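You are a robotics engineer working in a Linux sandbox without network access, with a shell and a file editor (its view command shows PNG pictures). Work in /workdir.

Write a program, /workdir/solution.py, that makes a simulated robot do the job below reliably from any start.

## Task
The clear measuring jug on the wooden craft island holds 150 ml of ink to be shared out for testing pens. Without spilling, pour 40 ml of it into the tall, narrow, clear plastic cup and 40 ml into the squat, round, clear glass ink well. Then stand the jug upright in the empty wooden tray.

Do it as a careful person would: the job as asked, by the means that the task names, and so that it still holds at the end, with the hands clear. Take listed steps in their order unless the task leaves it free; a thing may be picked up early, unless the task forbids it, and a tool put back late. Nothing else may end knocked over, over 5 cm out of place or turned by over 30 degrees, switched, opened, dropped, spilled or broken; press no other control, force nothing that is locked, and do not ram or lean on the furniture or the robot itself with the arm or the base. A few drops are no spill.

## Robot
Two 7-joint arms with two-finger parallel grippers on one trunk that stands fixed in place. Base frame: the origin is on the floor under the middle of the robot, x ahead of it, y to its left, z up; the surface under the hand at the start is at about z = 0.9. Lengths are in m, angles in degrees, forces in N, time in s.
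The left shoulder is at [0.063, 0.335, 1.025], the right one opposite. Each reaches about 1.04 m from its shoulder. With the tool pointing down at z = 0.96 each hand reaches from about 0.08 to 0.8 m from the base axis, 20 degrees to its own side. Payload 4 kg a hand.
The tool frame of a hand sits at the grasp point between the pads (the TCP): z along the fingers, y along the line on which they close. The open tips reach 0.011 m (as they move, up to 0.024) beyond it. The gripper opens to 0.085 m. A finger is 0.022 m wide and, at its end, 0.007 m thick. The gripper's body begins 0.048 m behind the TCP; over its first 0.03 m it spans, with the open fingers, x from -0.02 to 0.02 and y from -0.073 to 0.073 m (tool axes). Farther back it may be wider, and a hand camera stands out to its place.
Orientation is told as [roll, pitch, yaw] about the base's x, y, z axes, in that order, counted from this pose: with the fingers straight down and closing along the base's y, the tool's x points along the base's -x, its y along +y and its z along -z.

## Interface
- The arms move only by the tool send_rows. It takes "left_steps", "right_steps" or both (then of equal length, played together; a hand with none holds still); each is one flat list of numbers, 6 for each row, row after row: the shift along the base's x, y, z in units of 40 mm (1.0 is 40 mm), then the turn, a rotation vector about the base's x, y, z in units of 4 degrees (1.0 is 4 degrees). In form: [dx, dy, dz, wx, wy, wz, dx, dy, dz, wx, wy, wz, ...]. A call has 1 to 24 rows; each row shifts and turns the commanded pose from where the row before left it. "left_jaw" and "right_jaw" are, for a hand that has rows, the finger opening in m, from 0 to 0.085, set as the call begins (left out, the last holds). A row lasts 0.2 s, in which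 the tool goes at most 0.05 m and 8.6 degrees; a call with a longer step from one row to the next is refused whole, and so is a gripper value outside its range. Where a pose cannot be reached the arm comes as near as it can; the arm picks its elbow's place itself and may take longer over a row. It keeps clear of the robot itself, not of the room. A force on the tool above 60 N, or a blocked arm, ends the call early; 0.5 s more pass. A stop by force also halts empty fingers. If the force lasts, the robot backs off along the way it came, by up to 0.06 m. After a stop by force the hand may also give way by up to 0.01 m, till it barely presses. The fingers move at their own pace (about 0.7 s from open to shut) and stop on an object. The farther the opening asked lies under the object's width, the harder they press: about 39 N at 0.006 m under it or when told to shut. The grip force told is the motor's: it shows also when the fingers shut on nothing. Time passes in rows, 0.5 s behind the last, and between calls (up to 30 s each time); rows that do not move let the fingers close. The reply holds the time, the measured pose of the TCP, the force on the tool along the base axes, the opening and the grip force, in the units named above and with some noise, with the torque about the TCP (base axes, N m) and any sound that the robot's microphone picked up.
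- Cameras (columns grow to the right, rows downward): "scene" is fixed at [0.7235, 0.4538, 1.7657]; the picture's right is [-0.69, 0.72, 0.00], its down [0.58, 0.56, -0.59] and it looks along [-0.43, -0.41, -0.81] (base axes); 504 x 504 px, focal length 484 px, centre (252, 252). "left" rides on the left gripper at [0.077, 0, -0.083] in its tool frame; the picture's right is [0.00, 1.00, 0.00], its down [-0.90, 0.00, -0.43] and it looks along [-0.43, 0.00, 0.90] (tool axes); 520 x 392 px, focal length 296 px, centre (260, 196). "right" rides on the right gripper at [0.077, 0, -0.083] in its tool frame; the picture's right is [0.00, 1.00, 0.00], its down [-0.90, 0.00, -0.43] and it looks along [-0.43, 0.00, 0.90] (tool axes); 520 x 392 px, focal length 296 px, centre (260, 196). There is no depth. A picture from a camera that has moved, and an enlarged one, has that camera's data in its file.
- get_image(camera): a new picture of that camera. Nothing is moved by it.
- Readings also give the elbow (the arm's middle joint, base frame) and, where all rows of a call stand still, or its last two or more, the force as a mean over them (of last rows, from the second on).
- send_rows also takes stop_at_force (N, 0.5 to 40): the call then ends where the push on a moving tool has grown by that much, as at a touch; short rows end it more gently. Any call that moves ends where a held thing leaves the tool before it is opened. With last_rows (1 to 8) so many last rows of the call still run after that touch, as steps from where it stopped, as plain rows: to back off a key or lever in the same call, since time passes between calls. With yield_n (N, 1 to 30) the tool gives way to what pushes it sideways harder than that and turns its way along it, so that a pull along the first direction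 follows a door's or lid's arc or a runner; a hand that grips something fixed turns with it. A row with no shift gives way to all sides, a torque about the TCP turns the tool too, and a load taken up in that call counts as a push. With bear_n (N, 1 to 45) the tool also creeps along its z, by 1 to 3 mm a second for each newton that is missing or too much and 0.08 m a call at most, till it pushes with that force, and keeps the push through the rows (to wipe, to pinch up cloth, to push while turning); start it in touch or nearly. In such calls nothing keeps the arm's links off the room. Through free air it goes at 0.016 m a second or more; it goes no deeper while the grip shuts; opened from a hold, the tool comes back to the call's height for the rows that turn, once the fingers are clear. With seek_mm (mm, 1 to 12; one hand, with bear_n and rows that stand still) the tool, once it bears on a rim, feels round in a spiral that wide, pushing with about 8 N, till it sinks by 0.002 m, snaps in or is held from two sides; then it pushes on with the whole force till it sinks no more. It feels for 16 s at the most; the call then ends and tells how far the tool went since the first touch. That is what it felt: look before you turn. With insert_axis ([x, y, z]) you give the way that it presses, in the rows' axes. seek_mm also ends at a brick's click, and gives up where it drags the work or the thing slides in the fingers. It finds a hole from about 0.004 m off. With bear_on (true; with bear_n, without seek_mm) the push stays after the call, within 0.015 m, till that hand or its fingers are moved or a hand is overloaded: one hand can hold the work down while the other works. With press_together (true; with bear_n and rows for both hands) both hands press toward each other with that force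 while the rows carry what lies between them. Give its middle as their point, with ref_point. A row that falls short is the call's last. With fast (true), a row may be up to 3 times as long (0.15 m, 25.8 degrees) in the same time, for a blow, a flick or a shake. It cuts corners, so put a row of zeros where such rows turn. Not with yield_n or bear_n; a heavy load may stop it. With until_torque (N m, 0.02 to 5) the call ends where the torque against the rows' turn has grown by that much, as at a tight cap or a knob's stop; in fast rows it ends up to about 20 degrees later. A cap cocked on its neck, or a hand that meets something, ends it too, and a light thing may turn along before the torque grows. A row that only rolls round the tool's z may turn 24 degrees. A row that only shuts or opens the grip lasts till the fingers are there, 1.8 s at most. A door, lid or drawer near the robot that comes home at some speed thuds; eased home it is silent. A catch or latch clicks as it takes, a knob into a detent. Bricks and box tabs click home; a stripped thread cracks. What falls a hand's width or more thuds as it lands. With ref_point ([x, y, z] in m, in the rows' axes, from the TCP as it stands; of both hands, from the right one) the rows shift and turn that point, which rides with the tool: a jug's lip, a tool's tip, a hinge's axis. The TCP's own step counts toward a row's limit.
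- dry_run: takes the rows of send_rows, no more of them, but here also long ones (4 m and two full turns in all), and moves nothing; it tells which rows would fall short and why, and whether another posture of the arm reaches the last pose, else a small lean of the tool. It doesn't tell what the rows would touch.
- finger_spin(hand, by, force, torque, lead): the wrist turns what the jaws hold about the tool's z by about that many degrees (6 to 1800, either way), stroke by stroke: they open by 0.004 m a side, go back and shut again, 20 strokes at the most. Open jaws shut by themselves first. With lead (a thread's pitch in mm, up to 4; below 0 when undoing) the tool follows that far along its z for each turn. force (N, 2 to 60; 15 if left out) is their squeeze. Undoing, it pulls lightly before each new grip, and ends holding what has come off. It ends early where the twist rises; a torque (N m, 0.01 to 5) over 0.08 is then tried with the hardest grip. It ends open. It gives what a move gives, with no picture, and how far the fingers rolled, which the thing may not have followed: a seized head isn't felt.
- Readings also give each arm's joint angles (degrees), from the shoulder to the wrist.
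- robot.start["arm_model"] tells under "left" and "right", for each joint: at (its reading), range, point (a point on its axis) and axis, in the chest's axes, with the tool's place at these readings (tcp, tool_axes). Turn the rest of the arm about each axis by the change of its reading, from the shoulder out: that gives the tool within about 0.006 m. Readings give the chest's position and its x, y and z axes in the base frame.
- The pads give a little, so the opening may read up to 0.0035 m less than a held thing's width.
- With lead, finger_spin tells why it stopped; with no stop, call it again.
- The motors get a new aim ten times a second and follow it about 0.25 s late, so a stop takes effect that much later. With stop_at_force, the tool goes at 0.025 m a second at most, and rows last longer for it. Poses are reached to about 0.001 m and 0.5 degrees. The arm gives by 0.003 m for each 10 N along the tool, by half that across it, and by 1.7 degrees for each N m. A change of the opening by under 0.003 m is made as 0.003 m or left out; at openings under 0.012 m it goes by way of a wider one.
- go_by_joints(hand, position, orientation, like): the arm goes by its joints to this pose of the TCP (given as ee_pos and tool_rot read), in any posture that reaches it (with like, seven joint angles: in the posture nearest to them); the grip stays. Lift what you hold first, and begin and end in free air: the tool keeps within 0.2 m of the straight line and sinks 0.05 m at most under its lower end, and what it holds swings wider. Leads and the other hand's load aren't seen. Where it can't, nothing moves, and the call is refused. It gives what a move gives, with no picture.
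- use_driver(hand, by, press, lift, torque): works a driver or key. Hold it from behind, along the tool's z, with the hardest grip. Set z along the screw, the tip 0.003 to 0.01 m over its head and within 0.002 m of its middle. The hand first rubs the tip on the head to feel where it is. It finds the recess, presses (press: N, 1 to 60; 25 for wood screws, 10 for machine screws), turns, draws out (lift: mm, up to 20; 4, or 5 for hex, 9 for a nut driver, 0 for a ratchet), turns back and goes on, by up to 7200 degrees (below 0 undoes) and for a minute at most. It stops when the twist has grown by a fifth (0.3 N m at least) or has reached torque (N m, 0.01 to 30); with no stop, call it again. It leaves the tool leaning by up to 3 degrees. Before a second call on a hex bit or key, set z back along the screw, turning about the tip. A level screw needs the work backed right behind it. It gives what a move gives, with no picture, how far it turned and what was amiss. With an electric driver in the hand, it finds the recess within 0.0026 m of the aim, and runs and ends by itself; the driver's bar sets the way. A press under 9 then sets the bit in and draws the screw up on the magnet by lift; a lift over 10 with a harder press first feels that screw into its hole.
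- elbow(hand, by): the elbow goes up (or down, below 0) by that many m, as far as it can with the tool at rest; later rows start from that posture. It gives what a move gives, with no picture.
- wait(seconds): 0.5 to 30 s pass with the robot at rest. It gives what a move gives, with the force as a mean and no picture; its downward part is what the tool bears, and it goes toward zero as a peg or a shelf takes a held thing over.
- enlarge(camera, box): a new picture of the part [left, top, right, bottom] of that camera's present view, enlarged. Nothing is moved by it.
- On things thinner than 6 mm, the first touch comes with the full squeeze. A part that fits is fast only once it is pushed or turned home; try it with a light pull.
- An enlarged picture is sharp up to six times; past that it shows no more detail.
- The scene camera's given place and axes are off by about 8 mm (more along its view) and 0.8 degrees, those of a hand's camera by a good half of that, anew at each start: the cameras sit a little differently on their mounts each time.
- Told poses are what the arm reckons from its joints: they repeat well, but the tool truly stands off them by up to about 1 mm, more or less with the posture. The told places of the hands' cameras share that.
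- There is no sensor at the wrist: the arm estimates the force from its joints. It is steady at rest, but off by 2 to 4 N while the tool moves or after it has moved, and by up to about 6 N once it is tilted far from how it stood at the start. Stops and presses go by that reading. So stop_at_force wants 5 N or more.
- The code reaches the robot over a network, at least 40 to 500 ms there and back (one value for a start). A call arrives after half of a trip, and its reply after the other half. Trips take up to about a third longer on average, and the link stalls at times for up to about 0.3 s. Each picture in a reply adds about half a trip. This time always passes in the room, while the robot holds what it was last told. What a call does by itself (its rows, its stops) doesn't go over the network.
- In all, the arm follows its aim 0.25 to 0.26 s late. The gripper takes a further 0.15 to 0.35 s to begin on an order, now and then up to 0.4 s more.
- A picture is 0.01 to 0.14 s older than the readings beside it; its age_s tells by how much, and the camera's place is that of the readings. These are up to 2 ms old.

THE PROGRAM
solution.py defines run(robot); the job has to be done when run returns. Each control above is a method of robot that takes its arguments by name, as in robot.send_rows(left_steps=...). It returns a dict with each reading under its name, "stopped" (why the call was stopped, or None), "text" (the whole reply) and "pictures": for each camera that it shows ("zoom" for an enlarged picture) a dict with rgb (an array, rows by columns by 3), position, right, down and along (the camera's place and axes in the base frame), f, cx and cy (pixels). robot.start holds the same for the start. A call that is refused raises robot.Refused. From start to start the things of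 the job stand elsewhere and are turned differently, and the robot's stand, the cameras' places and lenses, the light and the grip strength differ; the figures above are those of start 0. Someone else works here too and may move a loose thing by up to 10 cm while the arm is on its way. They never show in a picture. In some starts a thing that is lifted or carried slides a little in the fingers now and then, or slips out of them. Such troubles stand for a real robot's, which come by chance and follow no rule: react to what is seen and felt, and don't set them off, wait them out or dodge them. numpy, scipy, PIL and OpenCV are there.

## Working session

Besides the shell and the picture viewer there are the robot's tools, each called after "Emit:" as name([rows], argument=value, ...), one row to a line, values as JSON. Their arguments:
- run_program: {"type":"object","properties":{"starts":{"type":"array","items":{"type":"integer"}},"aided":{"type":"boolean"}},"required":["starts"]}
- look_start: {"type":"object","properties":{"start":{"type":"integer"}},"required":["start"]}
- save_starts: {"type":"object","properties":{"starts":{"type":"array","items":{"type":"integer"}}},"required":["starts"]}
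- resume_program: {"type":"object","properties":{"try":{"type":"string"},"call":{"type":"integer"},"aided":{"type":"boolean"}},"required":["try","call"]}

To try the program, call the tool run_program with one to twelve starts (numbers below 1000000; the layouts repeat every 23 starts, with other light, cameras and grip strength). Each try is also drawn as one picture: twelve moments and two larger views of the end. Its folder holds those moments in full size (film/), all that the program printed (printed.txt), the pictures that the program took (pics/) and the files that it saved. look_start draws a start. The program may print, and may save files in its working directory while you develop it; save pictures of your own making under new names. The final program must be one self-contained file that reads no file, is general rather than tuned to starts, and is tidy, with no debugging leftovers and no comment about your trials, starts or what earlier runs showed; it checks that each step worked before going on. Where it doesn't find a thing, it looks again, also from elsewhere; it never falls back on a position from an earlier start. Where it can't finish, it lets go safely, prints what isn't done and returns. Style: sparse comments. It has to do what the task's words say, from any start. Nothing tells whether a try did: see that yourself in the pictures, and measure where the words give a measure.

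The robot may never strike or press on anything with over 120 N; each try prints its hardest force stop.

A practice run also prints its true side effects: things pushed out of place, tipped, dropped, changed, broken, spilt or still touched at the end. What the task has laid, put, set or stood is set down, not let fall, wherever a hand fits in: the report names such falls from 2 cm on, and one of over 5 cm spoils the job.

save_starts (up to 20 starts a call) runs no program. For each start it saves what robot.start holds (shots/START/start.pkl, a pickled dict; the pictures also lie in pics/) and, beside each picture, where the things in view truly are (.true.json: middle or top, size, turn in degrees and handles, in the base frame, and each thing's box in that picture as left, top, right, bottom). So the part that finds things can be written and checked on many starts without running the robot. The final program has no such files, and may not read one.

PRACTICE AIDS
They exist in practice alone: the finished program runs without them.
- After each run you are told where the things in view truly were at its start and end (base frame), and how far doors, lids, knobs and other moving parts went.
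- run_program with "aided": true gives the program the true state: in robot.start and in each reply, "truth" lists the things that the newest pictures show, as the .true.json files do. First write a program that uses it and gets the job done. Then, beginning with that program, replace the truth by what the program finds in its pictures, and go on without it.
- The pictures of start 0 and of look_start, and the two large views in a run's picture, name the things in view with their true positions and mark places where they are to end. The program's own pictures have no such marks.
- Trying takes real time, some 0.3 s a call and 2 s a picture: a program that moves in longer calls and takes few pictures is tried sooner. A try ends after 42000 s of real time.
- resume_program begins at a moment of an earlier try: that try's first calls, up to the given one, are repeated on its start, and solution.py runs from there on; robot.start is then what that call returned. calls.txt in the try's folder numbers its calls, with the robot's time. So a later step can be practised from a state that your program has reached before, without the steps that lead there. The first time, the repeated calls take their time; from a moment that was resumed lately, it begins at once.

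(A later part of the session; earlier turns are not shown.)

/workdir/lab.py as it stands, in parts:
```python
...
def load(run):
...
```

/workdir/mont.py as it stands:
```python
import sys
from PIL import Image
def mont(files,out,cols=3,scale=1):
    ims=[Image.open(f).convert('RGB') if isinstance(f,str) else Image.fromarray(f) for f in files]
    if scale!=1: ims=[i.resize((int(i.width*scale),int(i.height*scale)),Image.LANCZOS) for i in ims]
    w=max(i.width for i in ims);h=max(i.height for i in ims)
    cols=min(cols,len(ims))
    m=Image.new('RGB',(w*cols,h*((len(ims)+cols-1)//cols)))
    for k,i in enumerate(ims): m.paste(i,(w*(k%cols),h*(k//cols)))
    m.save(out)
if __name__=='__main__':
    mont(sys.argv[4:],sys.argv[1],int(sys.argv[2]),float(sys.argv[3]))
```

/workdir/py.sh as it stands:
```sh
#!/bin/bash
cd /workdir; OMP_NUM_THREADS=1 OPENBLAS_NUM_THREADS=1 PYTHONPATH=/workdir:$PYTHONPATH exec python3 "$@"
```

Emit:
run_program(starts=[289,293,294,297,298,300,296,290,295,303,261,301], aided=true)

```text
start 289: the program ran to its end; ended at 400 s after 181 calls; force stops 0; side effects: none; picture: runs/018_start289/film.png
truly, at the start (base frame, m): measuring jug middle [0.537, 0.186, 0.972], turned 13.0 degrees; pen cup middle [0.447, 0.054, 0.942], turned -29.0 degrees; ink well middle [0.576, -0.136, 0.923], turned 67.0 degrees; finished work tray middle [0.521, -0.318, 0.917], turned -180.0 degrees; paste pump middle [0.499, -0.496, 1.044], slid to -0.0 (shut 0.0, open 0.013); ink swab middle [0.65, 0.084, 0.904], turned 90.0 degrees; paste dispenser middle [0.48, -0.496, 0.956], turned 90.0 degrees
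truly, at the end (base frame, m): measuring jug middle [0.475, -0.314, 0.98], turned 50.0 degrees; pen cup middle [0.447, 0.054, 0.942], turned -29.0 degrees; ink well middle [0.576, -0.136, 0.923], turned 67.0 degrees; finished work tray middle [0.521, -0.318, 0.917], turned -180.0 degrees; paste pump middle [0.499, -0.496, 1.044], slid to -0.0 (shut 0.0, open 0.013); paste dispenser middle [0.48, -0.496, 0.956], turned 90.0 degrees; wrapping cloth middle [0.51, 0.52, 0.9], its own corners [[0.349, 0.341, 0.9], [0.689, 0.359, 0.9], [0.671, 0.699, 0.9], [0.331, 0.681, 0.9]], 100% lying open; paste pot middle [0.58, -0.496, 0.923], turned 0.0 degrees
truly, parts that move: paste pump slides from 0 (shut) to 13 (open) mm: -0 at the start, -0 to -0 on the way, -0 at the end
Planning anew: the jug is 0.004 m from where it was.
Planning anew: the cup is 0.001 m from where it was.
Planning anew: the ink well is 0.001 m from where it was.
left [] 40.0 39.5
400.3

start 293: the program ran to its end; ended at 276 s after 111 calls; force stops 0; side effects: none; picture: runs/018_start293/film.png
truly, at the start (base frame, m): measuring jug middle [0.508, 0.142, 0.972], turned 140.0 degrees; pen cup middle [0.48, -0.001, 0.942], turned -95.0 degrees; ink well middle [0.33, 0.121, 0.923], turned 67.0 degrees; finished work tray middle [0.42, -0.22, 0.917], turned 0.0 degrees; paste pump middle [0.439, -0.4, 1.044], slid to -0.0 (shut 0.0, open 0.013); paste dispenser middle [0.42, -0.4, 0.956], turned 90.0 degrees; paste pot middle [0.52, -0.4, 0.923], turned 0.0 degrees; ink swab middle [0.65, 0.134, 0.904], turned 90.0 degrees
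truly, at the end (base frame, m): measuring jug middle [0.374, -0.206, 0.98], turned -41.0 degrees; pen cup middle [0.48, -0.001, 0.942], turned -95.0 degrees; ink well middle [0.33, 0.121, 0.923], turned 67.0 degrees; finished work tray middle [0.42, -0.22, 0.917], turned 0.0 degrees; paste pump middle [0.439, -0.4, 1.044], slid to -0.0 (shut 0.0, open 0.013); paste dispenser middle [0.42, -0.4, 0.956], turned 90.0 degrees; paste pot middle [0.52, -0.4, 0.923], turned 0.0 degrees; wrapping cloth middle [0.51, 0.57, 0.9], its own corners [[0.349, 0.391, 0.9], [0.689, 0.409, 0.9], [0.671, 0.749, 0.9], [0.331, 0.731, 0.9]], 100% lying open
truly, parts that move: paste pump slides from 0 (shut) to 13 (open) mm: -0 at the start, -0 to -0 on the way, -0 at the end
left [] 38.9 39.2
275.6

start 294: the program ran to its end; ended at 224 s after 111 calls; force stops 0; side effects: none; picture: runs/018_start294/film.png
truly, at the start (base frame, m): measuring jug middle [0.446, 0.232, 0.972], turned 149.0 degrees; pen cup middle [0.625, 0.18, 0.942], turned 97.0 degrees; ink well middle [0.377, -0.001, 0.923], turned -121.0 degrees; finished work tray middle [0.554, -0.121, 0.917], turned 100.0 degrees; paste pump middle [0.549, -0.361, 1.044], slid to -0.0 (shut 0.0, open 0.013); paste dispenser middle [0.53, -0.361, 0.956], turned 90.0 degrees
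truly, at the end (base frame, m): measuring jug middle [0.556, -0.063, 0.98], turned 179.0 degrees; pen cup middle [0.625, 0.18, 0.942], turned 97.0 degrees; ink well middle [0.377, -0.001, 0.923], turned -121.0 degrees; finished work tray middle [0.554, -0.121, 0.917], turned 99.0 degrees; paste pump middle [0.549, -0.361, 1.044], slid to -0.0 (shut 0.0, open 0.013); paste dispenser middle [0.53, -0.361, 0.956], turned 90.0 degrees; wrapping cloth middle [0.56, 0.57, 0.9], its own corners [[0.399, 0.391, 0.9], [0.739, 0.409, 0.9], [0.721, 0.749, 0.9], [0.381, 0.731, 0.9]], 100% lying open
truly, parts that move: paste pump slides from 0 (shut) to 13 (open) mm: -0 at the start, -0 to -0 on the way, -0 at the end
left [] 39.4 39.0
223.7

start 297: the program ran to its end; ended at 230 s after 111 calls; force stops 0; side effects: none; picture: runs/018_start297/film.png
truly, at the start (base frame, m): measuring jug middle [0.401, 0.13, 0.972], turned 163.0 degrees; pen cup middle [0.569, 0.058, 0.942], turned -158.0 degrees; ink well middle [0.569, -0.067, 0.923], turned 53.0 degrees; finished work tray middle [0.417, -0.285, 0.917], turned -175.0 degrees; paste pump middle [0.45, -0.45, 1.044], slid to -0.0 (shut 0.0, open 0.013); paste dispenser middle [0.431, -0.45, 0.956], turned 90.0 degrees; ink swab middle [0.65, 0.084, 0.904], turned 90.0 degrees; paste pot middle [0.531, -0.45, 0.923], turned 0.0 degrees
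truly, at the end (base frame, m): measuring jug middle [0.389, -0.257, 0.98], turned 166.0 degrees; pen cup middle [0.569, 0.058, 0.942], turned -159.0 degrees; ink well middle [0.569, -0.067, 0.923], turned 53.0 degrees; finished work tray middle [0.417, -0.285, 0.917], turned -175.0 degrees; paste pump middle [0.45, -0.45, 1.044], slid to -0.0 (shut 0.0, open 0.013); paste dispenser middle [0.431, -0.45, 0.956], turned 90.0 degrees; paste pot middle [0.531, -0.45, 0.923], turned 0.0 degrees; wrapping cloth middle [0.51, 0.52, 0.9], its own corners [[0.349, 0.341, 0.9], [0.689, 0.359, 0.9], [0.671, 0.699, 0.9], [0.331, 0.681, 0.9]], 100% lying open
truly, parts that move: paste pump slides from 0 (shut) to 13 (open) mm: -0 at the start, -0 to -0 on the way, -0 at the end
left [] 38.4 38.2
229.5

start 298: the program ran to its end; ended at 505 s after 211 calls; force stops 0; side effects: none; picture: runs/018_start298/film.png
truly, at the start (base frame, m): measuring jug middle [0.472, 0.193, 0.972], turned -107.0 degrees; pen cup middle [0.292, 0.084, 0.942], turned -178.0 degrees; ink well middle [0.455, 0.017, 0.923], turned 165.0 degrees; finished work tray middle [0.418, -0.231, 0.917], turned -111.0 degrees; paste pump middle [0.449, -0.446, 1.044], slid to -0.0 (shut 0.0, open 0.013); paste dispenser middle [0.43, -0.446, 0.956], turned 90.0 degrees; ink swab middle [0.6, 0.134, 0.904], turned 90.0 degrees; swatch card middle [0.65, -0.01, 0.901], turned 0.0 degrees
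truly, at the end (base frame, m): measuring jug middle [0.425, -0.177, 0.98], turned -16.0 degrees; pen cup middle [0.292, 0.084, 0.942], turned -178.0 degrees; ink well middle [0.455, 0.017, 0.923], turned 165.0 degrees; finished work tray middle [0.418, -0.231, 0.917], turned -111.0 degrees; paste pump middle [0.449, -0.446, 1.044], slid to -0.0 (shut 0.0, open 0.013); paste dispenser middle [0.43, -0.446, 0.956], turned 90.0 degrees; paste pot middle [0.53, -0.446, 0.923], turned 0.0 degrees; wrapping cloth middle [0.46, 0.57, 0.9], its own corners [[0.299, 0.391, 0.9], [0.639, 0.409, 0.9], [0.621, 0.749, 0.9], [0.281, 0.731, 0.9]], 100% lying open
truly, parts that move: paste pump slides from 0 (shut) to 13 (open) mm: -0 at the start, -0 to -0 on the way, -0 at the end
Planning anew: the jug is 0.011 m from where it was.
Planning anew: the jug has slid in the fingers.
left [] 38.9 38.9
504.7

start 300: the program ran to its end; ended at 421 s after 163 calls; force stops 0; side effects: none; picture: runs/018_start300/film.png
truly, at the start (base frame, m): measuring jug middle [0.593, 0.257, 0.972], turned -85.0 degrees; pen cup middle [0.387, 0.183, 0.942], turned -120.0 degrees; ink well middle [0.573, -0.069, 0.923], turned -24.0 degrees; finished work tray middle [0.484, -0.22, 0.917], turned 0.0 degrees; paste pump middle [0.503, -0.4, 1.044], slid to -0.0 (shut 0.0, open 0.013); paste dispenser middle [0.484, -0.4, 0.956], turned 90.0 degrees
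truly, at the end (base frame, m): measuring jug middle [0.459, -0.19, 0.98], turned 157.0 degrees; pen cup middle [0.387, 0.183, 0.942], turned -120.0 degrees; ink well middle [0.573, -0.069, 0.923], turned -24.0 degrees; finished work tray middle [0.484, -0.22, 0.917], turned 0.0 degrees; paste pump middle [0.503, -0.4, 1.044], slid to -0.0 (shut 0.0, open 0.013); paste dispenser middle [0.484, -0.4, 0.956], turned 90.0 degrees; paste pot middle [0.584, -0.4, 0.923], turned 0.0 degrees; wrapping cloth middle [0.56, 0.57, 0.9], its own corners [[0.399, 0.391, 0.9], [0.739, 0.409, 0.9], [0.721, 0.749, 0.9], [0.381, 0.731, 0.9]], 100% lying open
truly, parts that move: paste pump slides from 0 (shut) to 13 (open) mm: -0 at the start, -0 to -0 on the way, -0 at the end
Planning anew: the jug has slid in the fingers.
left [] 41.2 39.4
421.2

start 296: the program ran to its end; ended at 309 s after 135 calls; force stops 0; side effects: none; picture: runs/018_start296/film.png
truly, at the start (base frame, m): measuring jug middle [0.399, 0.254, 0.972], turned 109.0 degrees; pen cup middle [0.35, 0.045, 0.942], turned -149.0 degrees; ink well middle [0.435, 0.034, 0.923], turned -28.0 degrees; finished work tray middle [0.415, -0.17, 0.917], turned 0.0 degrees; paste pump middle [0.434, -0.35, 1.044], slid to -0.0 (shut 0.0, open 0.013); paste dispenser middle [0.415, -0.35, 0.956], turned 90.0 degrees; paste pot middle [0.515, -0.35, 0.923], turned 0.0 degrees; ink swab middle [0.65, 0.184, 0.904], turned 90.0 degrees
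truly, at the end (base frame, m): measuring jug middle [0.388, -0.148, 0.98], turned -9.0 degrees; pen cup middle [0.35, 0.045, 0.942], turned -149.0 degrees; ink well middle [0.435, 0.034, 0.923], turned -28.0 degrees; finished work tray middle [0.415, -0.17, 0.917], turned 0.0 degrees; paste pump middle [0.434, -0.35, 1.044], slid to -0.0 (shut 0.0, open 0.013); paste dispenser middle [0.415, -0.35, 0.956], turned 90.0 degrees; paste pot middle [0.515, -0.35, 0.923], turned 0.0 degrees; wrapping cloth middle [0.51, 0.62, 0.9], its own corners [[0.349, 0.441, 0.9], [0.689, 0.459, 0.9], [0.671, 0.799, 0.9], [0.331, 0.781, 0.9]], 100% lying open
truly, parts that move: paste pump slides from 0 (shut) to 13 (open) mm: -0 at the start, -0 to -0 on the way, -0 at the end
left [] 38.4 38.9
309.3

start 290: the program ran to its end; ended at 231 s after 111 calls; force stops 0; side effects: none; picture: runs/018_start290/film.png
truly, at the start (base frame, m): measuring jug middle [0.404, 0.3, 0.972], turned -171.0 degrees; pen cup middle [0.493, 0.167, 0.942], turned 47.0 degrees; ink well middle [0.556, 0.042, 0.923], turned -133.0 degrees; finished work tray middle [0.39, -0.149, 0.917], turned -5.0 degrees; paste dispenser middle [0.376, -0.35, 0.956], turned 90.0 degrees; paste pot middle [0.476, -0.35, 0.923], turned 0.0 degrees; swatch card middle [0.65, 0.04, 0.901], turned 0.0 degrees; ink swab middle [0.6, 0.184, 0.904], turned 90.0 degrees
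truly, at the end (base frame, m): measuring jug middle [0.396, -0.151, 0.98], turned 176.0 degrees; pen cup middle [0.493, 0.167, 0.942], turned 47.0 degrees; ink well middle [0.556, 0.042, 0.923], turned -133.0 degrees; finished work tray middle [0.39, -0.149, 0.917], turned -5.0 degrees; paste pump middle [0.395, -0.35, 1.044], slid to -0.0 (shut 0.0, open 0.013); paste dispenser middle [0.376, -0.35, 0.956], turned 90.0 degrees; paste pot middle [0.476, -0.35, 0.923], turned 0.0 degrees; wrapping cloth middle [0.46, 0.62, 0.9], its own corners [[0.299, 0.441, 0.9], [0.639, 0.459, 0.9], [0.621, 0.799, 0.9], [0.281, 0.781, 0.9]], 100% lying open
truly, parts that move: paste pump slides from 0 (shut) to 13 (open) mm: -0 at the start, -0 to -0 on the way, -0 at the end
left [] 40.3 39.1
230.6

start 295: the program ran to its end; ended at 316 s after 135 calls; force stops 0; side effects: none; picture: runs/018_start295/film.png
truly, at the start (base frame, m): measuring jug middle [0.385, 0.212, 0.972], turned -36.0 degrees; pen cup middle [0.331, 0.051, 0.942], turned -107.0 degrees; ink well middle [0.557, 0.066, 0.923], turned 106.0 degrees; finished work tray middle [0.477, -0.17, 0.917], turned 28.0 degrees
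truly, at the end (base frame, m): measuring jug middle [0.445, -0.164, 0.98], turned 16.0 degrees; pen cup middle [0.331, 0.051, 0.942], turned -107.0 degrees; ink well middle [0.557, 0.066, 0.923], turned 107.0 degrees; finished work tray middle [0.477, -0.17, 0.917], turned 28.0 degrees; paste pump middle [0.499, -0.485, 1.044], slid to -0.0 (shut 0.0, open 0.013); paste dispenser middle [0.48, -0.485, 0.956], turned 90.0 degrees; paste pot middle [0.58, -0.485, 0.923], turned 0.0 degrees; wrapping cloth middle [0.51, 0.57, 0.9], its own corners [[0.349, 0.391, 0.9], [0.689, 0.409, 0.9], [0.671, 0.749, 0.9], [0.331, 0.731, 0.9]], 100% lying open
truly, parts that move: paste pump slides from 0 (shut) to 13 (open) mm: -0 at the start, -0 to -0 on the way, -0 at the end
left [] 40.7 38.0
316.3

start 303: the program ran to its end; ended at 335 s after 136 calls; force stops 0; side effects: none; picture: runs/018_start303/film.png
truly, at the start (base frame, m): measuring jug middle [0.514, 0.24, 0.972], turned -164.0 degrees; pen cup middle [0.36, 0.182, 0.942], turned -48.0 degrees; ink well middle [0.533, 0.078, 0.923], turned 112.0 degrees; finished work tray middle [0.454, -0.15, 0.917], turned 138.0 degrees; paste pump middle [0.499, -0.363, 1.044], slid to -0.0 (shut 0.0, open 0.013); paste dispenser middle [0.48, -0.363, 0.956], turned 90.0 degrees; swatch card middle [0.7, -0.01, 0.901], turned 0.0 degrees
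truly, at the end (base frame, m): measuring jug middle [0.446, -0.128, 0.98], turned 153.0 degrees; pen cup middle [0.36, 0.182, 0.942], turned -48.0 degrees; ink well middle [0.533, 0.078, 0.923], turned 112.0 degrees; finished work tray middle [0.454, -0.15, 0.917], turned 138.0 degrees; paste pump middle [0.499, -0.363, 1.044], slid to -0.0 (shut 0.0, open 0.013); paste dispenser middle [0.48, -0.363, 0.956], turned 90.0 degrees; wrapping cloth middle [0.51, 0.57, 0.9], its own corners [[0.349, 0.391, 0.9], [0.689, 0.409, 0.9], [0.671, 0.749, 0.9], [0.331, 0.731, 0.9]], 100% lying open; paste pot middle [0.58, -0.363, 0.923], turned 0.0 degrees
truly, parts that move: paste pump slides from 0 (shut) to 13 (open) mm: -0 at the start, -0 to -0 on the way, -0 at the end
left [] 41.0 39.0
334.9

start 261: the program ran to its end; ended at 371 s after 140 calls; force stops 0; side effects: none; picture: runs/018_start261/film.png
truly, at the start (base frame, m): measuring jug middle [0.503, 0.285, 0.972], turned 89.0 degrees; pen cup middle [0.406, 0.109, 0.942], turned 153.0 degrees; ink well middle [0.526, 0.129, 0.923], turned -138.0 degrees; finished work tray middle [0.387, -0.098, 0.917], turned 160.0 degrees; paste dispenser middle [0.43, -0.36, 0.956], turned 90.0 degrees; swatch card middle [0.65, -0.01, 0.901], turned 0.0 degrees; wrapping cloth middle [0.46, 0.57, 0.9], its own corners [[0.299, 0.391, 0.9], [0.639, 0.409, 0.9], [0.621, 0.749, 0.9], [0.281, 0.731, 0.9]], 100% lying open; ink swab middle [0.6, 0.134, 0.904], turned 90.0 degrees; paste pot middle [0.53, -0.36, 0.923], turned 0.0 degrees
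truly, at the end (base frame, m): measuring jug middle [0.382, -0.09, 0.98], turned -37.0 degrees; pen cup middle [0.406, 0.109, 0.942], turned 153.0 degrees; ink well middle [0.526, 0.129, 0.923], turned -138.0 degrees; finished work tray middle [0.387, -0.098, 0.917], turned 161.0 degrees; paste pump middle [0.449, -0.36, 1.044], slid to -0.0 (shut 0.0, open 0.013); paste dispenser middle [0.43, -0.36, 0.956], turned 90.0 degrees; paste pot middle [0.53, -0.36, 0.923], turned 0.0 degrees; wrapping cloth middle [0.46, 0.57, 0.9], its own corners [[0.299, 0.391, 0.9], [0.639, 0.409, 0.9], [0.621, 0.749, 0.9], [0.281, 0.731, 0.9]], 100% lying open
truly, parts that move: paste pump slides from 0 (shut) to 13 (open) mm: -0 at the start, -0 to -0 on the way, -0 at the end
Planning anew: the way to the jug was not free.
Planning anew: the way to the jug was not free.
left [] 39.1 38.2
370.5

start 301: the program ran to its end; ended at 333 s after 137 calls; force stops 0; side effects: none; picture: runs/018_start301/film.png
truly, at the start (base frame, m): measuring jug middle [0.491, 0.344, 0.972], turned -84.0 degrees; pen cup middle [0.324, -0.164, 0.942], turned -149.0 degrees; ink well middle [0.377, 0.07, 0.923], turned 2.0 degrees; finished work tray middle [0.48, -0.307, 0.917], turned 0.0 degrees; ink swab middle [0.65, 0.184, 0.904], turned 90.0 degrees
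truly, at the end (base frame, m): measuring jug middle [0.438, -0.287, 0.98], turned -6.0 degrees; pen cup middle [0.324, -0.164, 0.942], turned -150.0 degrees; ink well middle [0.377, 0.07, 0.923], turned 3.0 degrees; finished work tray middle [0.48, -0.307, 0.917], turned 0.0 degrees; paste pump middle [0.499, -0.487, 1.044], slid to -0.0 (shut 0.0, open 0.013); paste dispenser middle [0.48, -0.487, 0.956], turned 90.0 degrees; paste pot middle [0.58, -0.487, 0.923], turned 0.0 degrees; wrapping cloth middle [0.51, 0.62, 0.9], its own corners [[0.349, 0.441, 0.9], [0.689, 0.459, 0.9], [0.671, 0.799, 0.9], [0.331, 0.781, 0.9]], 100% lying open
truly, parts that move: paste pump slides from 0 (shut) to 13 (open) mm: -0 at the start, -0 to -0 on the way, -0 at the end
left [] 39.2 38.2
332.9
```

```bash
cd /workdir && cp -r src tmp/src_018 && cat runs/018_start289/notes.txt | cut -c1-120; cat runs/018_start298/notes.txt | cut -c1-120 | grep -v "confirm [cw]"
```

```text
39 search jug -3,-1,-15 m0.36
54 search jug -4,3,-2 m0.13
54 search tray -1,3,1 m0.56
54 search well -1,2,-0 m0.40
54 search cup -0,-0,-2 m0.29
54 leg cup left r3 c2.1
79 confirm jug 1,-4,-2 m0.27
105 search jug -1,2,-3 m0.40
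116 search jug -4,3,-2 m0.13
116 leg cup left r3 c2.2
140 confirm jug -1,-4,-2 m0.28
147 lifted 0.0097
147 leg cup left r3 c1.1
159 confirm cup 1,2,3 m0.13
170 search cup -0,10,16 m0.15
190 search cup -0,-0,8 m0.18
212 search cup 1,-1,-10 m0.17
228 search cup -1,1,-2 m0.24
228 leg cup left r3 c1.1
241 confirm cup 1,1,3 m0.13
242 hold y-3 z1 r0 t1.1 m0.15 tilt 49.9/50 e[-1 -1  2][ 0 -2  1] w9.7
246 confirm cup 1,2,3 m0.15
246 hold y-3 z1 r1 t0.4 m0.15 tilt 50.1/50 e[-1  1  2][-1 -2  1] w9.7
253 confirm cup 1,4,2 m0.27
253 dose 72.20 V150 +20.0 now 20.0 b81
253 hold y-4 z1 r1 t-0.3 m0.17 tilt 50.1/50 e[-1  1  2][-1 -3  1] w9.7
263 confirm cup 0,3,2 m0.32
263 dose 72.40 V130 +17.5 now 37.5 b79
263 hold y-2 z1 r1 t0.4 m0.17 tilt 50.1/50 e[0 0 2][-1 -3  1] w9.7
272 confirm cup 1,4,2 m0.34
272 dose 71.55 V113 +-2.9 now 34.6 b74
272 hold y-4 z-0 r2 t0.6 m0.16 tilt 50.2/50 e[0 1 2][-1 -1  2] w9.7
282 confirm cup 1,2,3 m0.32
282 dose 72.35 V115 +5.4 now 40.0 b78
287 leg well left r2 c0.8
300 confirm well -1,5,0 m0.13
309 search well -1,1,0 m0.34
309 leg well left r2 c0.6
323 confirm well -1,5,-0 m0.13
325 hold y-3 z-0 r2 t1.8 m0.16 tilt 49.9/50 e[-1  1  2][-1  0  3] w9.7
329 confirm well -1,5,-0 m0.14
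329 hold y-2 z0 r2 t2.2 m0.17 tilt 49.9/50 e[0 1 2][0 1 2] w9.7
336 confirm well -1,5,0 m0.45
336 dose 75.35 V110 +17.8 now 17.8 b78
336 hold y-3 z0 r2 t2.2 m0.18 tilt 50.0/50 e[-1  1  3][0 1 3] w9.7
346 confirm well -1,5,0 m0.44
346 dose 76.10 V92 +11.0 now 28.8 b80
346 hold y-2 z0 r2 t2.3 m0.17 tilt 50.3/50 e[0 1 3][0 1 4] w9.7
355 confirm well -1,5,0 m0.44
355 dose 76.95 V81 +10.7 now 39.5 b83
360 leg tray left r1 c0.0
372 confirm tray 1,-2,0 m0.38
372 hold y-13 z-0 r-0 t-2.4 m0.13 tilt 0.0/3 e[-1  3  3][-1 -4  2] w9.7
380 touch stopped in row 8 (left hand): the force on the too 0.0058
386 search jug 7,-1,3 m0.34
39 search jug 0,2,110 m0.40
56 search jug 0,1,-0 m0.18
56 search tray -1,3,0 m0.61
56 search well 2,0,0 m0.41
56 search cup 1,-0,-1 m0.38
56 turn left 90.0
95 confirm jug 1,0,1 m0.31
131 search jug -1,2,-1 m0.43
144 search jug -2,1,-0 m0.22
144 leg cup left r3 c1.7
170 confirm jug -1,-2,9 m0.34
195 search jug -2,1,9 m0.41
207 search jug -2,1,0 m0.20
207 leg cup right r2 c5.6
232 confirm jug 2,1,1 m0.37
239 lifted 0.0097
239 leg cup right r2 c3.0
250 hold y8 z2 r0 t-2.4 m0.18 tilt 50.0/50 e[-1 -2  2][-2 -2  2] w9.7
254 hold y10 z1 r-2 t-3.3 m0.15 tilt 50.0/50 e[-1 -2  0][-1 -4  0] w10.1
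262 dose 72.20 V150 +19.2 now 19.2 b81
262 hold y12 z-0 r0 t-0.4 m0.19 tilt 49.9/50 e[-1 -1 -1][-2  0 -1] w10.1
268 leg spot right r1 c0.3
291 hold y12 z0 r2 t-0.5 m0.23 tilt 1.2/1 e[0 0 1][0 0 0] w10.1
299 touch stopped in row 9 (right hand): the force on the to 0.0023
306 search jug -0,-2,1 m0.45
325 search jug -2,1,-1 m0.17
325 leg cup left r3 c2.1
349 confirm jug -1,-2,-0 m0.36
357 lifted 0.0097
357 leg cup left r3 c2.1
386 hold y-0 z-1 r-0 t1.3 m0.28 tilt 50.0/51 e[-1 -1  0][-1  0  0] w9.7
390 hold y0 z-0 r0 t1.6 m0.29 tilt 50.1/50 e[0 0 1][-1  0  1] w9.7
399 dose 72.50 V130 +12.6 now 32.7 b81
399 hold y-2 z-1 r1 t3.5 m0.30 tilt 49.9/50 e[-1  0  1][-1  1  1] w9.7
408 dose 72.50 V117 +6.1 now 38.9 b76
413 leg well left r2 c2.0
424 hold y-6 z0 r1 t4.0 m0.23 tilt 49.9/50 e[-1  1  1][-1  2  1] w9.7
428 hold y-7 z0 r1 t3.3 m0.25 tilt 50.0/50 e[0 0 1][-1  1  1] w9.7
436 dose 75.25 V111 +18.2 now 18.2 b78
436 hold y-7 z1 r1 t3.8 m0.24 tilt 50.0/50 e[0 1 2][-1  1  1] w9.7
445 dose 75.95 V93 +12.3 now 30.4 b80
445 hold y-10 z0 r1 t4.0 m0.23 tilt 50.0/50 e[0 0 2][-1  2  1] w9.7
455 dose 76.55 V81 +8.4 now 38.9 b81
459 leg tray left r1 c0.0
475 confirm tray -1,1,0 m0.38
475 hold y-12 z-1 r0 t2.1 m0.32 tilt 0.4/1 e[-1  1  1][-1 -1  0] w10.1
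483 touch stopped in row 9 (left hand): the force on the too 0.0008
490 search jug 0,1,-2 m0.38
```

```bash
cd /workdir && grep -v "^[0-9]* ok" tmp/mock1.txt | cut -c1-260; grep "^[0-9]* ok" tmp/mock1.txt | grep "{\|\[\|SWAB" | cut -c1-260
```

```text
70 FAILED no way to bring the jug to the cup cupR12:3 cup3 b108 ~5 ~15 mv: t77 cpu8  
75 FAILED no way to bring the jug to the tray turnL90 cupR0:3 cup3 b70 well2 b125 tray1 mv:tray t195 cpu29  ['the tray is 0.068 m from where it w']
100 FAILED no way to bring the jug to the ink well cupR0:2 cup2 b70 well1 noside well1 noside mv: t102 cpu7  ['the ink well cannot be watched ther', 'the ink well cannot be watched ther']
107 FAILED no way to bring the jug to the ink well cupL0:3 cup3 noside cup3 b125 well2 noside spot1 turnL45 wellR0:2 well2 noside well2 noside spot1 ~-13 well1 noside mv: t274 cpu38  ['the cup cannot be watched there.', 'the ink well cannot be watched ther', '
failed 4 of 92
23 ok cupR0:2 cupR0:3 cup2 b70 ~3 well1 b125 ~13 spot1 wellL0:2 well2 b125 tray1 mv:jug t280 cpu20  ['the jug is 0.082 m from where it wa']
24 ok cupL24:3 cup3 b125 well2 b125 well2 b108 tray1 mv:ink  t178 cpu14  ['the ink well is 0.080 m from where ']
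25 ok turnL90 cupL0:3 cup3 b125 well2 b125 tray1 tray1 mv:tray t230 cpu26  ['the tray is 0.061 m from where it w']
27 ok turnL-25 cupL0:3 cup3 b125 ~8 cup3 b125 well2 b125 ~-5 well2 b125 tray1 mv:jug t218 cpu20  ['the jug is 0.066 m from where it wa']
28 ok cupL0:3 cup3 b125 ~2 well2 b125 tray1 tray1 mv:tray t174 cpu10  ['the tray is 0.054 m from where it w']
30 ok cupR0:3 cupR0:3 cup3 b70 well2 b70 tray1 noside mv:jug t203 cpu12  ['the jug is 0.071 m from where it wa']
31 ok turnL-90 cupL0:3 cup3 b90 ~4 ~10 well1 b125 tray1 tray1 ~14 mv:tray t230 cpu23  ['the tray is 0.061 m from where it w']
34 ok cupR0:3 cupR0:3 cup3 b125 well2 noside well1 noside spot1 wellL0:2 well2 b125 tray1 mv:jug t270 cpu23  ['the jug is 0.094 m from where it wa', 'the ink well cannot be watched ther', 'the ink well cannot be watched ther']
35 ok cupR0:3 cupR0:3 cup3 b70 well2 b125 tray1 mv:jug t193 cpu18  ['the jug is 0.073 m from where it wa']
36 ok cupL0:3 cup3 b125 well2 b125 well2 b125 tray1 mv:ink  t174 cpu13  ['the ink well is 0.076 m from where ']
37 ok cupL0:3 cupL0:3 cup3 b125 well2 b125 ~4 tray1 ~-5 tray1 mv:jug t194 cpu14  ['the jug is 0.083 m from where it wa']
38 ok cupL0:3 cup3 b108 cup3 b125 well2 b125 tray1 mv:cup t177 cpu10  ['the cup is 0.062 m from where it wa']
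40 ok cupL0:3 cup3 b125 ~-7 cup3 b125 well2 b125 ~-16 spot1 ~-20 wellL0:2 well2 b125 ~0 tray1 tray1 mv:tray t256 cpu28  ['the tray is 0.069 m from where it w']
41 ok cupL0:3 cup3 b108 ~3 well2 b125 tray1 tray1 ~2 mv:tray t173 cpu12  ['the tray is 0.099 m from where it w']
42 ok turnL25 turnL25 cupL0:3 cup3 b125 ~-9 cup3 b125 ~-15 spot1 cupL0:3 cup3 b125 well2 b125 ~6 well2 b140 tray1 mv:jug t332 cpu54  ['the jug is 0.072 m from where it wa']
43 ok turnL-120 cupL0:3 cup3 b125 ~-4 well2 b125 tray1 tray1 ~-8 mv:tray t223 cpu21  ['the tray is 0.064 m from where it w']
47 ok turnL-90 cupL0:3 cup3 b108 well2 b125 tray1 ~11 mv: t207 cpu25 {'reach turn_jug>withdraw slack0': -0.149} 
48 ok turnL90 cupR0:3 cup3 b125 cup3 b125 well2 b125 tray1 mv:cup t231 cpu35  ['the cup is 0.089 m from where it wa']
49 ok cupL0:3 cup3 b125 well2 b125 well2 b125 ~6 well2 b125 tray1 mv:ink  t196 cpu11  ['the ink well is 0.062 m from where ']
51 ok cupL24:3 cupL0:3 cup3 noside cup3 noside cup3 b125 well2 b125 tray1 mv:jug t203 cpu19  ['the jug is 0.087 m from where it wa', 'the cup cannot be watched there.', 'the cup cannot be watched there.']
52 ok cupL0:1 cup1 b140 cup1 b125 spot1 turnL120 wellR0:2 well2 b125 tray1 mv:cup t277 cpu25  ['the cup is 0.054 m from where it wa']
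53 ok cupL0:3 cupL0:3 cup3 b125 ~5 well2 b125 ~-4 well2 b125 tray1 mv:jug t213 cpu14  ['the jug is 0.090 m from where it wa']
54 ok cupL0:3 cup3 b125 cup3 b108 ~0 ~14 spot1 cupL0:3 cup3 b108 ~-14 spot1 cupL0:3 cup3 b108 ~3 well2 b125 ~0 ~5 well1 b140 ~11 well1 b140 tray1 mv:cup t334 cpu31  ['the cup is 0.050 m from where it wa']
55 ok cupL24:3 cup3 b125 well2 b125 ~8 well2 b125 tray1 tray1 mv:tray t183 cpu11  ['the tray is 0.078 m from where it w']
56 ok turnL-120 cupL0:3 cup3 b125 well2 b125 tray1 tray1 mv:tray t220 cpu17  ['the tray is 0.081 m from where it w']
57 ok turnL90 cupL0:3 cup3 b125 spot1 turnL-25 cupL0:3 cup3 b125 ~-5 well2 b125 ~-4 tray1 mv:cup t320 cpu40  ['the cup is 0.050 m from where it wa']
59 ok cupL12:3 cupL12:3 cup3 b125 well2 b125 tray1 mv:jug t197 cpu17  ['the jug is 0.053 m from where it wa']
60 ok cupL0:3 cup3 b125 well2 b125 well2 b125 ~2 ~-5 well2 b125 ~-12 well2 b125 tray1 mv:ink  t201 cpu12  ['the ink well is 0.060 m from where ']
61 ok turnL120 cupL0:3 cup3 b125 cup3 b125 ~3 ~-1 ~7 cup2 b140 well1 b125 tray1 mv:cup t233 cpu20 {'reach turn_jug>withdraw slack0': -0.015} ['the cup is 0.085 m from where it wa']
63 ok cupL0:3 cup3 b125 cup3 b125 well2 b125 tray1 mv:cup t170 cpu12  ['the cup is 0.066 m from where it wa']
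64 ok cupR0:3 cup3 b70 well2 noside well2 b125 well2 b125 tray1 mv:ink  t192 cpu14  ['the ink well cannot be watched ther', 'the ink well is 0.067 m from where ']
65 ok turnL90 nohandleview cupL0:3 cup3 b125 cup3 b125 well2 b125 ~3 tray1 mv:cup t207 cpu24  ['the cup is 0.075 m from where it wa']
66 ok turnL25 nohandleview turnL25 nohandleview cupL0:3 cup3 b125 well2 b125 ~4 tray1 mv:jug t214 cpu22  ['the jug is 0.064 m from where it wa']
68 ok cupR0:2 cupR0:3 cup3 b125 ~-5 well2 b125 ~-4 spot1 wellL0:2 well2 b125 ~-11 well2 b125 ~-12 tray1 mv:jug t292 cpu23  ['the jug is 0.077 m from where it wa']
71 ok cupL0:3 cup3 b125 ~-7 cup2 b125 well1 b125 ~-2 well2 b125 tray1 tray1 ~-9 mv:tray t210 cpu14  ['the tray is 0.085 m from where it w']
73 ok cupR0:2 cup2 b125 well1 b125 spot1 trayL0:1 tray1 tray1 mv:tray t225 cpu14  ['the tray is 0.084 m from where it w']
74 ok cupL0:3 cup3 b125 cup3 b125 well2 b125 ~3 tray1 mv:cup t174 cpu10  ['the cup is 0.094 m from where it wa']
76 ok cupL0:3 cup3 b125 well2 b125 tray1 tray1 mv:tray t178 cpu10  ['the tray is 0.079 m from where it w']
77 ok cupR0:2 cup2 b125 well1 b90 spot1 trayL24:1 tray1 tray1 mv:tray t241 cpu34  ['the tray is 0.091 m from where it w']
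79 ok cupL0:1 cup1 b125 cup1 b125 spot1 turnL-65 wellR0:2 well2 b90 tray1 mv:cup t282 cpu45  ['the cup is 0.073 m from where it wa']
80 ok cupL0:1 cup1 b125 ~-26 spot1 cupL0:1 cup1 b125 ~7 cup1 b125 spot1 turnL-25 wellR0:2 well2 noside spot1 turnL-90 wellL0:2 well2 b125 well2 b125 ~15 spot1 wellL0:2 well2 b125 tray1 mv:ink  t511 cpu49 {'reach turn_jug>withdraw slack0': -0.013} ['the ink wel
81 ok cupR0:3 turnL25 cupR0:3 cup3 b125 well2 b125 tray1 mv:jug t245 cpu32  ['the jug is 0.100 m from where it wa']
84 ok turnL-90 cupL0:3 cup3 b125 well2 b125 tray1 tray1 mv:tray t227 cpu23  ['the tray is 0.092 m from where it w']
85 ok turnL-45 turnL120 cupL0:3 cup3 b125 ~3 well2 b125 tray1 ~3 mv:jug t233 cpu21  ['the jug is 0.071 m from where it wa']
87 ok cupL0:3 cup3 b125 ~-8 cup2 b125 ~-3 cup3 b108 well2 b125 well2 b125 tray1 mv:ink  t200 cpu16  ['the ink well is 0.069 m from where ']
88 ok cupR0:3 cup3 b125 cup3 b125 well2 b125 ~-2 tray1 mv:cup t171 cpu18  ['the cup is 0.061 m from where it wa']
89 ok cupL0:1 cup1 b125 ~-15 spot1 cupL0:1 cup1 b125 spot1 turnL-120 wellL0:2 well2 b125 well2 b125 ~4 ~0 well2 b125 ~5 spot1 wellL0:2 well2 b108 tray1 mv:ink  t427 cpu32  ['the ink well is 0.069 m from where ']
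91 ok turnL90 cupL0:3 cup3 b125 well2 b125 well2 b125 tray1 mv:ink  t221 cpu33  ['the ink well is 0.071 m from where ']
93 ok cupL0:3 cup3 b125 cup3 b125 well2 b125 tray1 mv:cup t184 cpu14  ['the cup is 0.058 m from where it wa']
94 ok cupR0:3 cup3 b108 ~2 ~-5 cup3 b125 ~-7 well1 b125 well1 b125 ~-5 tray1 mv:ink  t193 cpu17  ['the ink well is 0.075 m from where ']
95 ok turnL120 turnL120 cupL0:3 cup3 b125 ~12 cup2 b125 well1 b140 ~23 spot1 wellL0:2 well2 b125 ~5 tray1 mv:jug t320 cpu41  ['the jug is 0.057 m from where it wa']
96 ok cupR0:3 cup3 b125 cup3 b125 well2 b70 tray1 noside mv:cup t185 cpu18  ['the cup is 0.073 m from where it wa']
97 ok cupL0:3 cup3 b125 well2 b125 ~-8 well1 b125 tray1 tray1 mv:tray t182 cpu15  ['the tray is 0.067 m from where it w']
99 ok turnL-65 cupR0:3 cup3 b70 well2 b70 ~5 ~1 well2 b70 ~1 tray1 noside tray1 noside mv:tray t232 cpu26  ['the tray is 0.069 m from where it w']
101 ok cupR0:3 cup3 b125 cup3 b125 well2 b125 tray1 mv:cup t171 cpu12  ['the cup is 0.074 m from where it wa']
102 ok cupR0:3 cup3 noside cup3 noside spot1 cupL0:3 cup3 b125 cup3 b125 well2 b125 tray1 mv:cup t243 cpu22  ['the cup cannot be watched there.', 'the cup cannot be watched there.', 'the cup is 0.063 m from where it wa']
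104 ok cupL12:3 cup3 b125 well2 b125 well2 b125 tray1 mv:ink  t174 cpu9  ['the ink well is 0.099 m from where ']
105 ok turnL120 cupL0:3 cup3 b125 cup3 b125 well2 b125 tray1 mv:cup t225 cpu19 {'reach turn_jug>withdraw slack0': -0.046} ['the cup is 0.063 m from where it wa']
109 ok turnL-90 cupL0:3 cup3 b125 ~6 cup3 b125 ~10 well1 b125 well1 b125 tray1 ~11 mv:ink  t247 cpu21  ['the ink well is 0.054 m from where ']
110 ok cupR0:3 cup3 noside cup3 b90 well2 b125 tray1 mv: t174 cpu10  ['the cup cannot be watched there.']
112 ok turnL25 turnL25 cupL0:3 cup3 b125 ~-5 ~-1 well2 b125 ~5 well2 b125 tray1 mv:jug t241 cpu28  ['the jug is 0.065 m from where it wa']
114 ok cupR0:3 cup3 b125 cup3 b125 well2 b70 tray1 noside mv:cup t190 cpu14  ['the cup is 0.089 m from where it wa']
```

```bash
cd /workdir && cat > tmp/u4.py <<'E'
from lab import *
L=pickle.load(open('runs/%s/log.pkl'%sys.argv[1],'rb')); t0,t1=float(sys.argv[2]),float(sys.argv[3]); t=0
for tag,k,r in L:
    t=r.get('time_s',t)
    if not t0<=t<=t1 or 'left_ee_pos' not in r: continue
    h=k.get('hand','left' if 'left_steps' in k else 'right')
    T={t['name']:t for t in r.get('truth',[])}
    s=' '.join('%s y%d t%d'%(T[n]['centre'],T[n]['yaw'],T[n]['tilt']) for n in('measuring jug',) if n in T)
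    print(tag[:4],'%.0f'%t,h[0],k.get(h+'_jaw',''),np.round(r[h+'_ee_pos'],3),np.round(r[h+'_ft_force']),r[h+'_grip_width'],(r['stopped'] or '')[:20],s,np.round(r[h+'_joint angles']).astype(int) if len(sys.argv)>4 else '')
E
./py.sh tmp/u4.py 018_start298 85 180 q; for r in runs/018_*; do echo ${r: -3} $(grep -h "confirm [cw]" $r/notes.txt | awk '{printf "%s:%s:%s ", substr($3,1,1),$4,substr($5,3)}' | cut -c1-250); done
```

```text
go_b 91 l  [0.452 0.129 1.182] [-0. -2.  0.] 0.085  [0.472, 0.193, 0.972] y-107 t0 [  -8   36  -83   58 -142 -112   51]
send 95 l 0.041999999999999996 [0.451 0.129 1.102] [-0. -1.  1.] 0.0421  [0.472, 0.193, 0.972] y-107 t0 [ -14   37  -82   74 -142  -98   47]
send 98 l  [0.451 0.129 1.037] [ 0. -0.  1.] 0.0421  [0.472, 0.193, 0.972] y-107 t0 [ -16   40  -81   84 -140  -89   44]
send 99 l  [0.453 0.132 1.038] [-0. -1. -0.] 0.0421  [0.472, 0.193, 0.972] y-107 t0 [ -16   40  -81   84 -140  -89   44]
send 101 l 0 [0.453 0.132 1.037] [-0. -2. -0.] 0.0215  [0.472, 0.193, 0.973] y-107 t0 [ -16   40  -81   84 -140  -89   44]
send 106 l  [0.551 0.182 1.037] [-1. -2. -1.] 0.0215  [0.491, 0.202, 0.973] y-19 t0 [ -11   38  -54   69 -150  -87  -20]
send 107 l  [0.552 0.184 1.037] [-0.  1. -1.] 0.0215  [0.491, 0.203, 0.973] y-17 t0 [ -11   38  -54   69 -150  -87  -21]
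send 109 l 0.041999999999999996 [0.552 0.184 1.038] [-2. -0. -0.] 0.0425  [0.49, 0.203, 0.972] y-17 t0 [ -10   38  -54   69 -150  -87  -21]
send 111 l  [0.551 0.184 1.103] [0. 1. 1.] 0.0425  [0.49, 0.203, 0.972] y-17 t0 [  -8   36  -54   58 -151  -98  -19]
send 113 l  [0.552 0.184 1.182] [-1. -1. -1.] 0.0425  [0.49, 0.203, 0.972] y-17 t0 [   0   37  -52   38 -148 -114  -14]
send 114 l 0.085 [0.552 0.184 1.182] [-1. -1. -1.] 0.085  [0.49, 0.203, 0.972] y-17 t0 [   0   37  -52   38 -148 -114  -14]
go_b 121 l  [0.54  0.318 1.142] [-2. -2.  1.] 0.085  [0.49, 0.203, 0.972] y-17 t0 [ -31   45  -84   52 -140 -112   90]
go_b 124 r  [0.475 0.08  1.142] [ 0. -1. -1.] 0.085  [0.49, 0.203, 0.972] y-17 t0 [  34   37  -21   39    6   98 -138]
go_b 131 l  [0.356 0.251 1.143] [0. 0. 0.] 0.085  [0.49, 0.203, 0.972] y-17 t0 [ -81   20 -120   96 -159  -85  -19]
go_b 137 l  [0.477 0.338 1.222] [-1. -1. -0.] 0.085  [0.49, 0.203, 0.972] y-17 t0 [ -38   24  -58   53 -168 -110   77]
go_b 140 r  [0.412 0.098 1.222] [ 1. -0. -1.] 0.085  [0.49, 0.203, 0.972] y-17 t0 [  54   32   14   30  -11  109 -167]
go_b 143 l  [0.384 0.383 1.204] [-0. -0. -0.] 0.085  [0.49, 0.203, 0.972] y-17 t0 [ -34    9  -40   70 -166 -108   52]
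go_b 144 l  [0.338 0.232 1.215] [ 0. -0.  1.] 0.085  [0.49, 0.203, 0.972] y-17 t0 [ -12  -15  -38   90 -168  -87   38]
go_b 166 l  [0.59  0.244 1.083] [0. 2. 0.] 0.085  [0.496, 0.209, 0.972] y-26 t0 [ -32   68  -38   52  134 -107  -71]
send 170 l 0.03 [0.589 0.245 1.003] [0. 1. 1.] 0.0296  [0.496, 0.209, 0.972] y-26 t0 [ -31   74  -34   53  136 -105  -63]
send 171 l 0.03 [0.589 0.245 1.003] [0. 1. 1.] 0.0296  [0.496, 0.209, 0.972] y-26 t0 [ -31   74  -34   53  136 -105  -63]
send 172 l  [0.589 0.245 1.003] [0. 1. 1.] 0.0296  [0.496, 0.209, 0.972] y-26 t0 [ -31   74  -34   53  136 -105  -63]
send 174 l  [0.59  0.244 1.083] [-1.  0. -0.] 0.0296  [0.496, 0.209, 0.972] y-26 t0 [ -32   67  -37   52  133 -107  -70]
send 175 l 0.085 [0.59  0.244 1.083] [-1.  0. -0.] 0.085  [0.496, 0.209, 0.972] y-26 t0 [ -32   67  -37   52  133 -107  -70]
go_b 179 l  [0.545 0.15  1.208] [-0.  0. -0.] 0.085  [0.496, 0.209, 0.972] y-26 t0 [   5   30   13   48  136 -109 -122]
261 c:1,0,0:.18 c:1,0,0:.19 c:0,0,0:.35 c:0,0,0:.45 c:0,0,0:.47 w:1,3,0:.18 w:1,3,-0:.21 w:1,2,0:.49 w:1,2,-0:.49 w:1,2,-0:.47
289 c:1,2,3:.13 c:1,1,3:.13 c:1,2,3:.15 c:1,4,2:.27 c:0,3,2:.32 c:1,4,2:.34 c:1,2,3:.32 w:-1,5,0:.13 w:-1,5,-0:.13 w:-1,5,-0:.14 w:-1,5,0:.45 w:-1,5,0:.44 w:-1,5,0:.44
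290 c:-1,1,-2:.21 c:-1,1,-2:.21 c:-1,2,1:.33 c:-1,2,0:.33 c:-1,1,-2:.38 w:-1,2,-0:.19 w:-1,2,0:.19 w:-1,2,-0:.50 w:-1,2,-0:.50 w:-1,2,-0:.49
293 c:-0,-2,4:.15 c:-0,-2,3:.18 c:-1,-2,2:.23 c:-1,-2,2:.32 c:-1,-2,2:.32 w:-1,-0,-0:.19 w:-1,-0,0:.20 w:-1,-0,0:.52 w:-1,-0,0:.51 w:-1,-0,0:.51
294 c:-1,-1,-2:.19 c:-1,-2,-2:.20 c:-1,-0,-1:.27 c:-1,-3,-1:.38 c:-1,-1,-1:.34 w:-0,1,0:.22 w:-0,1,-0:.22 w:-1,0,-0:.50 w:-1,0,-0:.50 w:-1,0,-0:.49
295 c:-1,1,-1:.21 c:-1,1,-1:.21 c:-1,1,-1:.35 c:-1,1,-0:.43 c:-1,1,-1:.43 w:-1,2,0:.17 w:-1,2,0:.19 w:-1,2,-0:.47 w:-1,2,0:.46 w:-1,2,-0:.46
296 c:1,-1,-1:.24 c:1,-0,-2:.25 c:1,-1,-0:.31 c:1,-1,0:.32 c:1,-1,0:.38 w:1,-0,-0:.19 w:1,-0,-0:.20 w:1,-0,-0:.45 w:1,-0,0:.47 w:1,-0,-0:.47
297 c:-1,1,-2:.21 c:-1,1,-3:.21 c:-1,1,-1:.26 c:-1,0,-1:.33 c:-1,0,0:.33 w:-1,1,0:.22 w:-1,2,-0:.21 w:-1,1,0:.48 w:-1,1,0:.48 w:-1,1,-0:.47
298 c:0,-1,3:.15 c:0,-1,5:.18 c:1,-1,1:.39 c:0,0,0:.43 c:0,0,0:.45 c:0,0,0:.45 c:0,0,1:.45 w:2,2,-0:.22 w:2,2,-0:.21 w:2,2,0:.51 w:2,2,-0:.49 w:2,2,-0:.49
300 c:-1,1,-2:.20 c:-0,0,-3:.20 c:-0,1,0:.39 c:-0,1,0:.41 c:-0,1,-0:.41 w:-0,3,-0:.21 w:-0,3,-0:.20 w:0,3,-0:.21 w:0,3,-0:.21 w:0,2,0:.49 w:0,2,0:.48 w:0,2,-0:.46
301 c:-1,-1,-5:.21 c:-1,-1,-4:.22 c:-0,-0,-1:.37 c:-0,-1,-0:.41 c:-0,-1,-0:.42 w:0,1,0:.20 w:0,1,-0:.20 w:0,0,-0:.49 w:0,0,0:.48 w:0,0,0:.48
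303 c:0,1,1:.19 c:0,1,1:.20 c:0,1,0:.42 c:0,1,-0:.43 c:0,1,-0:.43 w:-1,2,-0:.20 w:-1,2,0:.19 w:-0,2,0:.47 w:-0,2,0:.44 w:-1,2,0:.45
```

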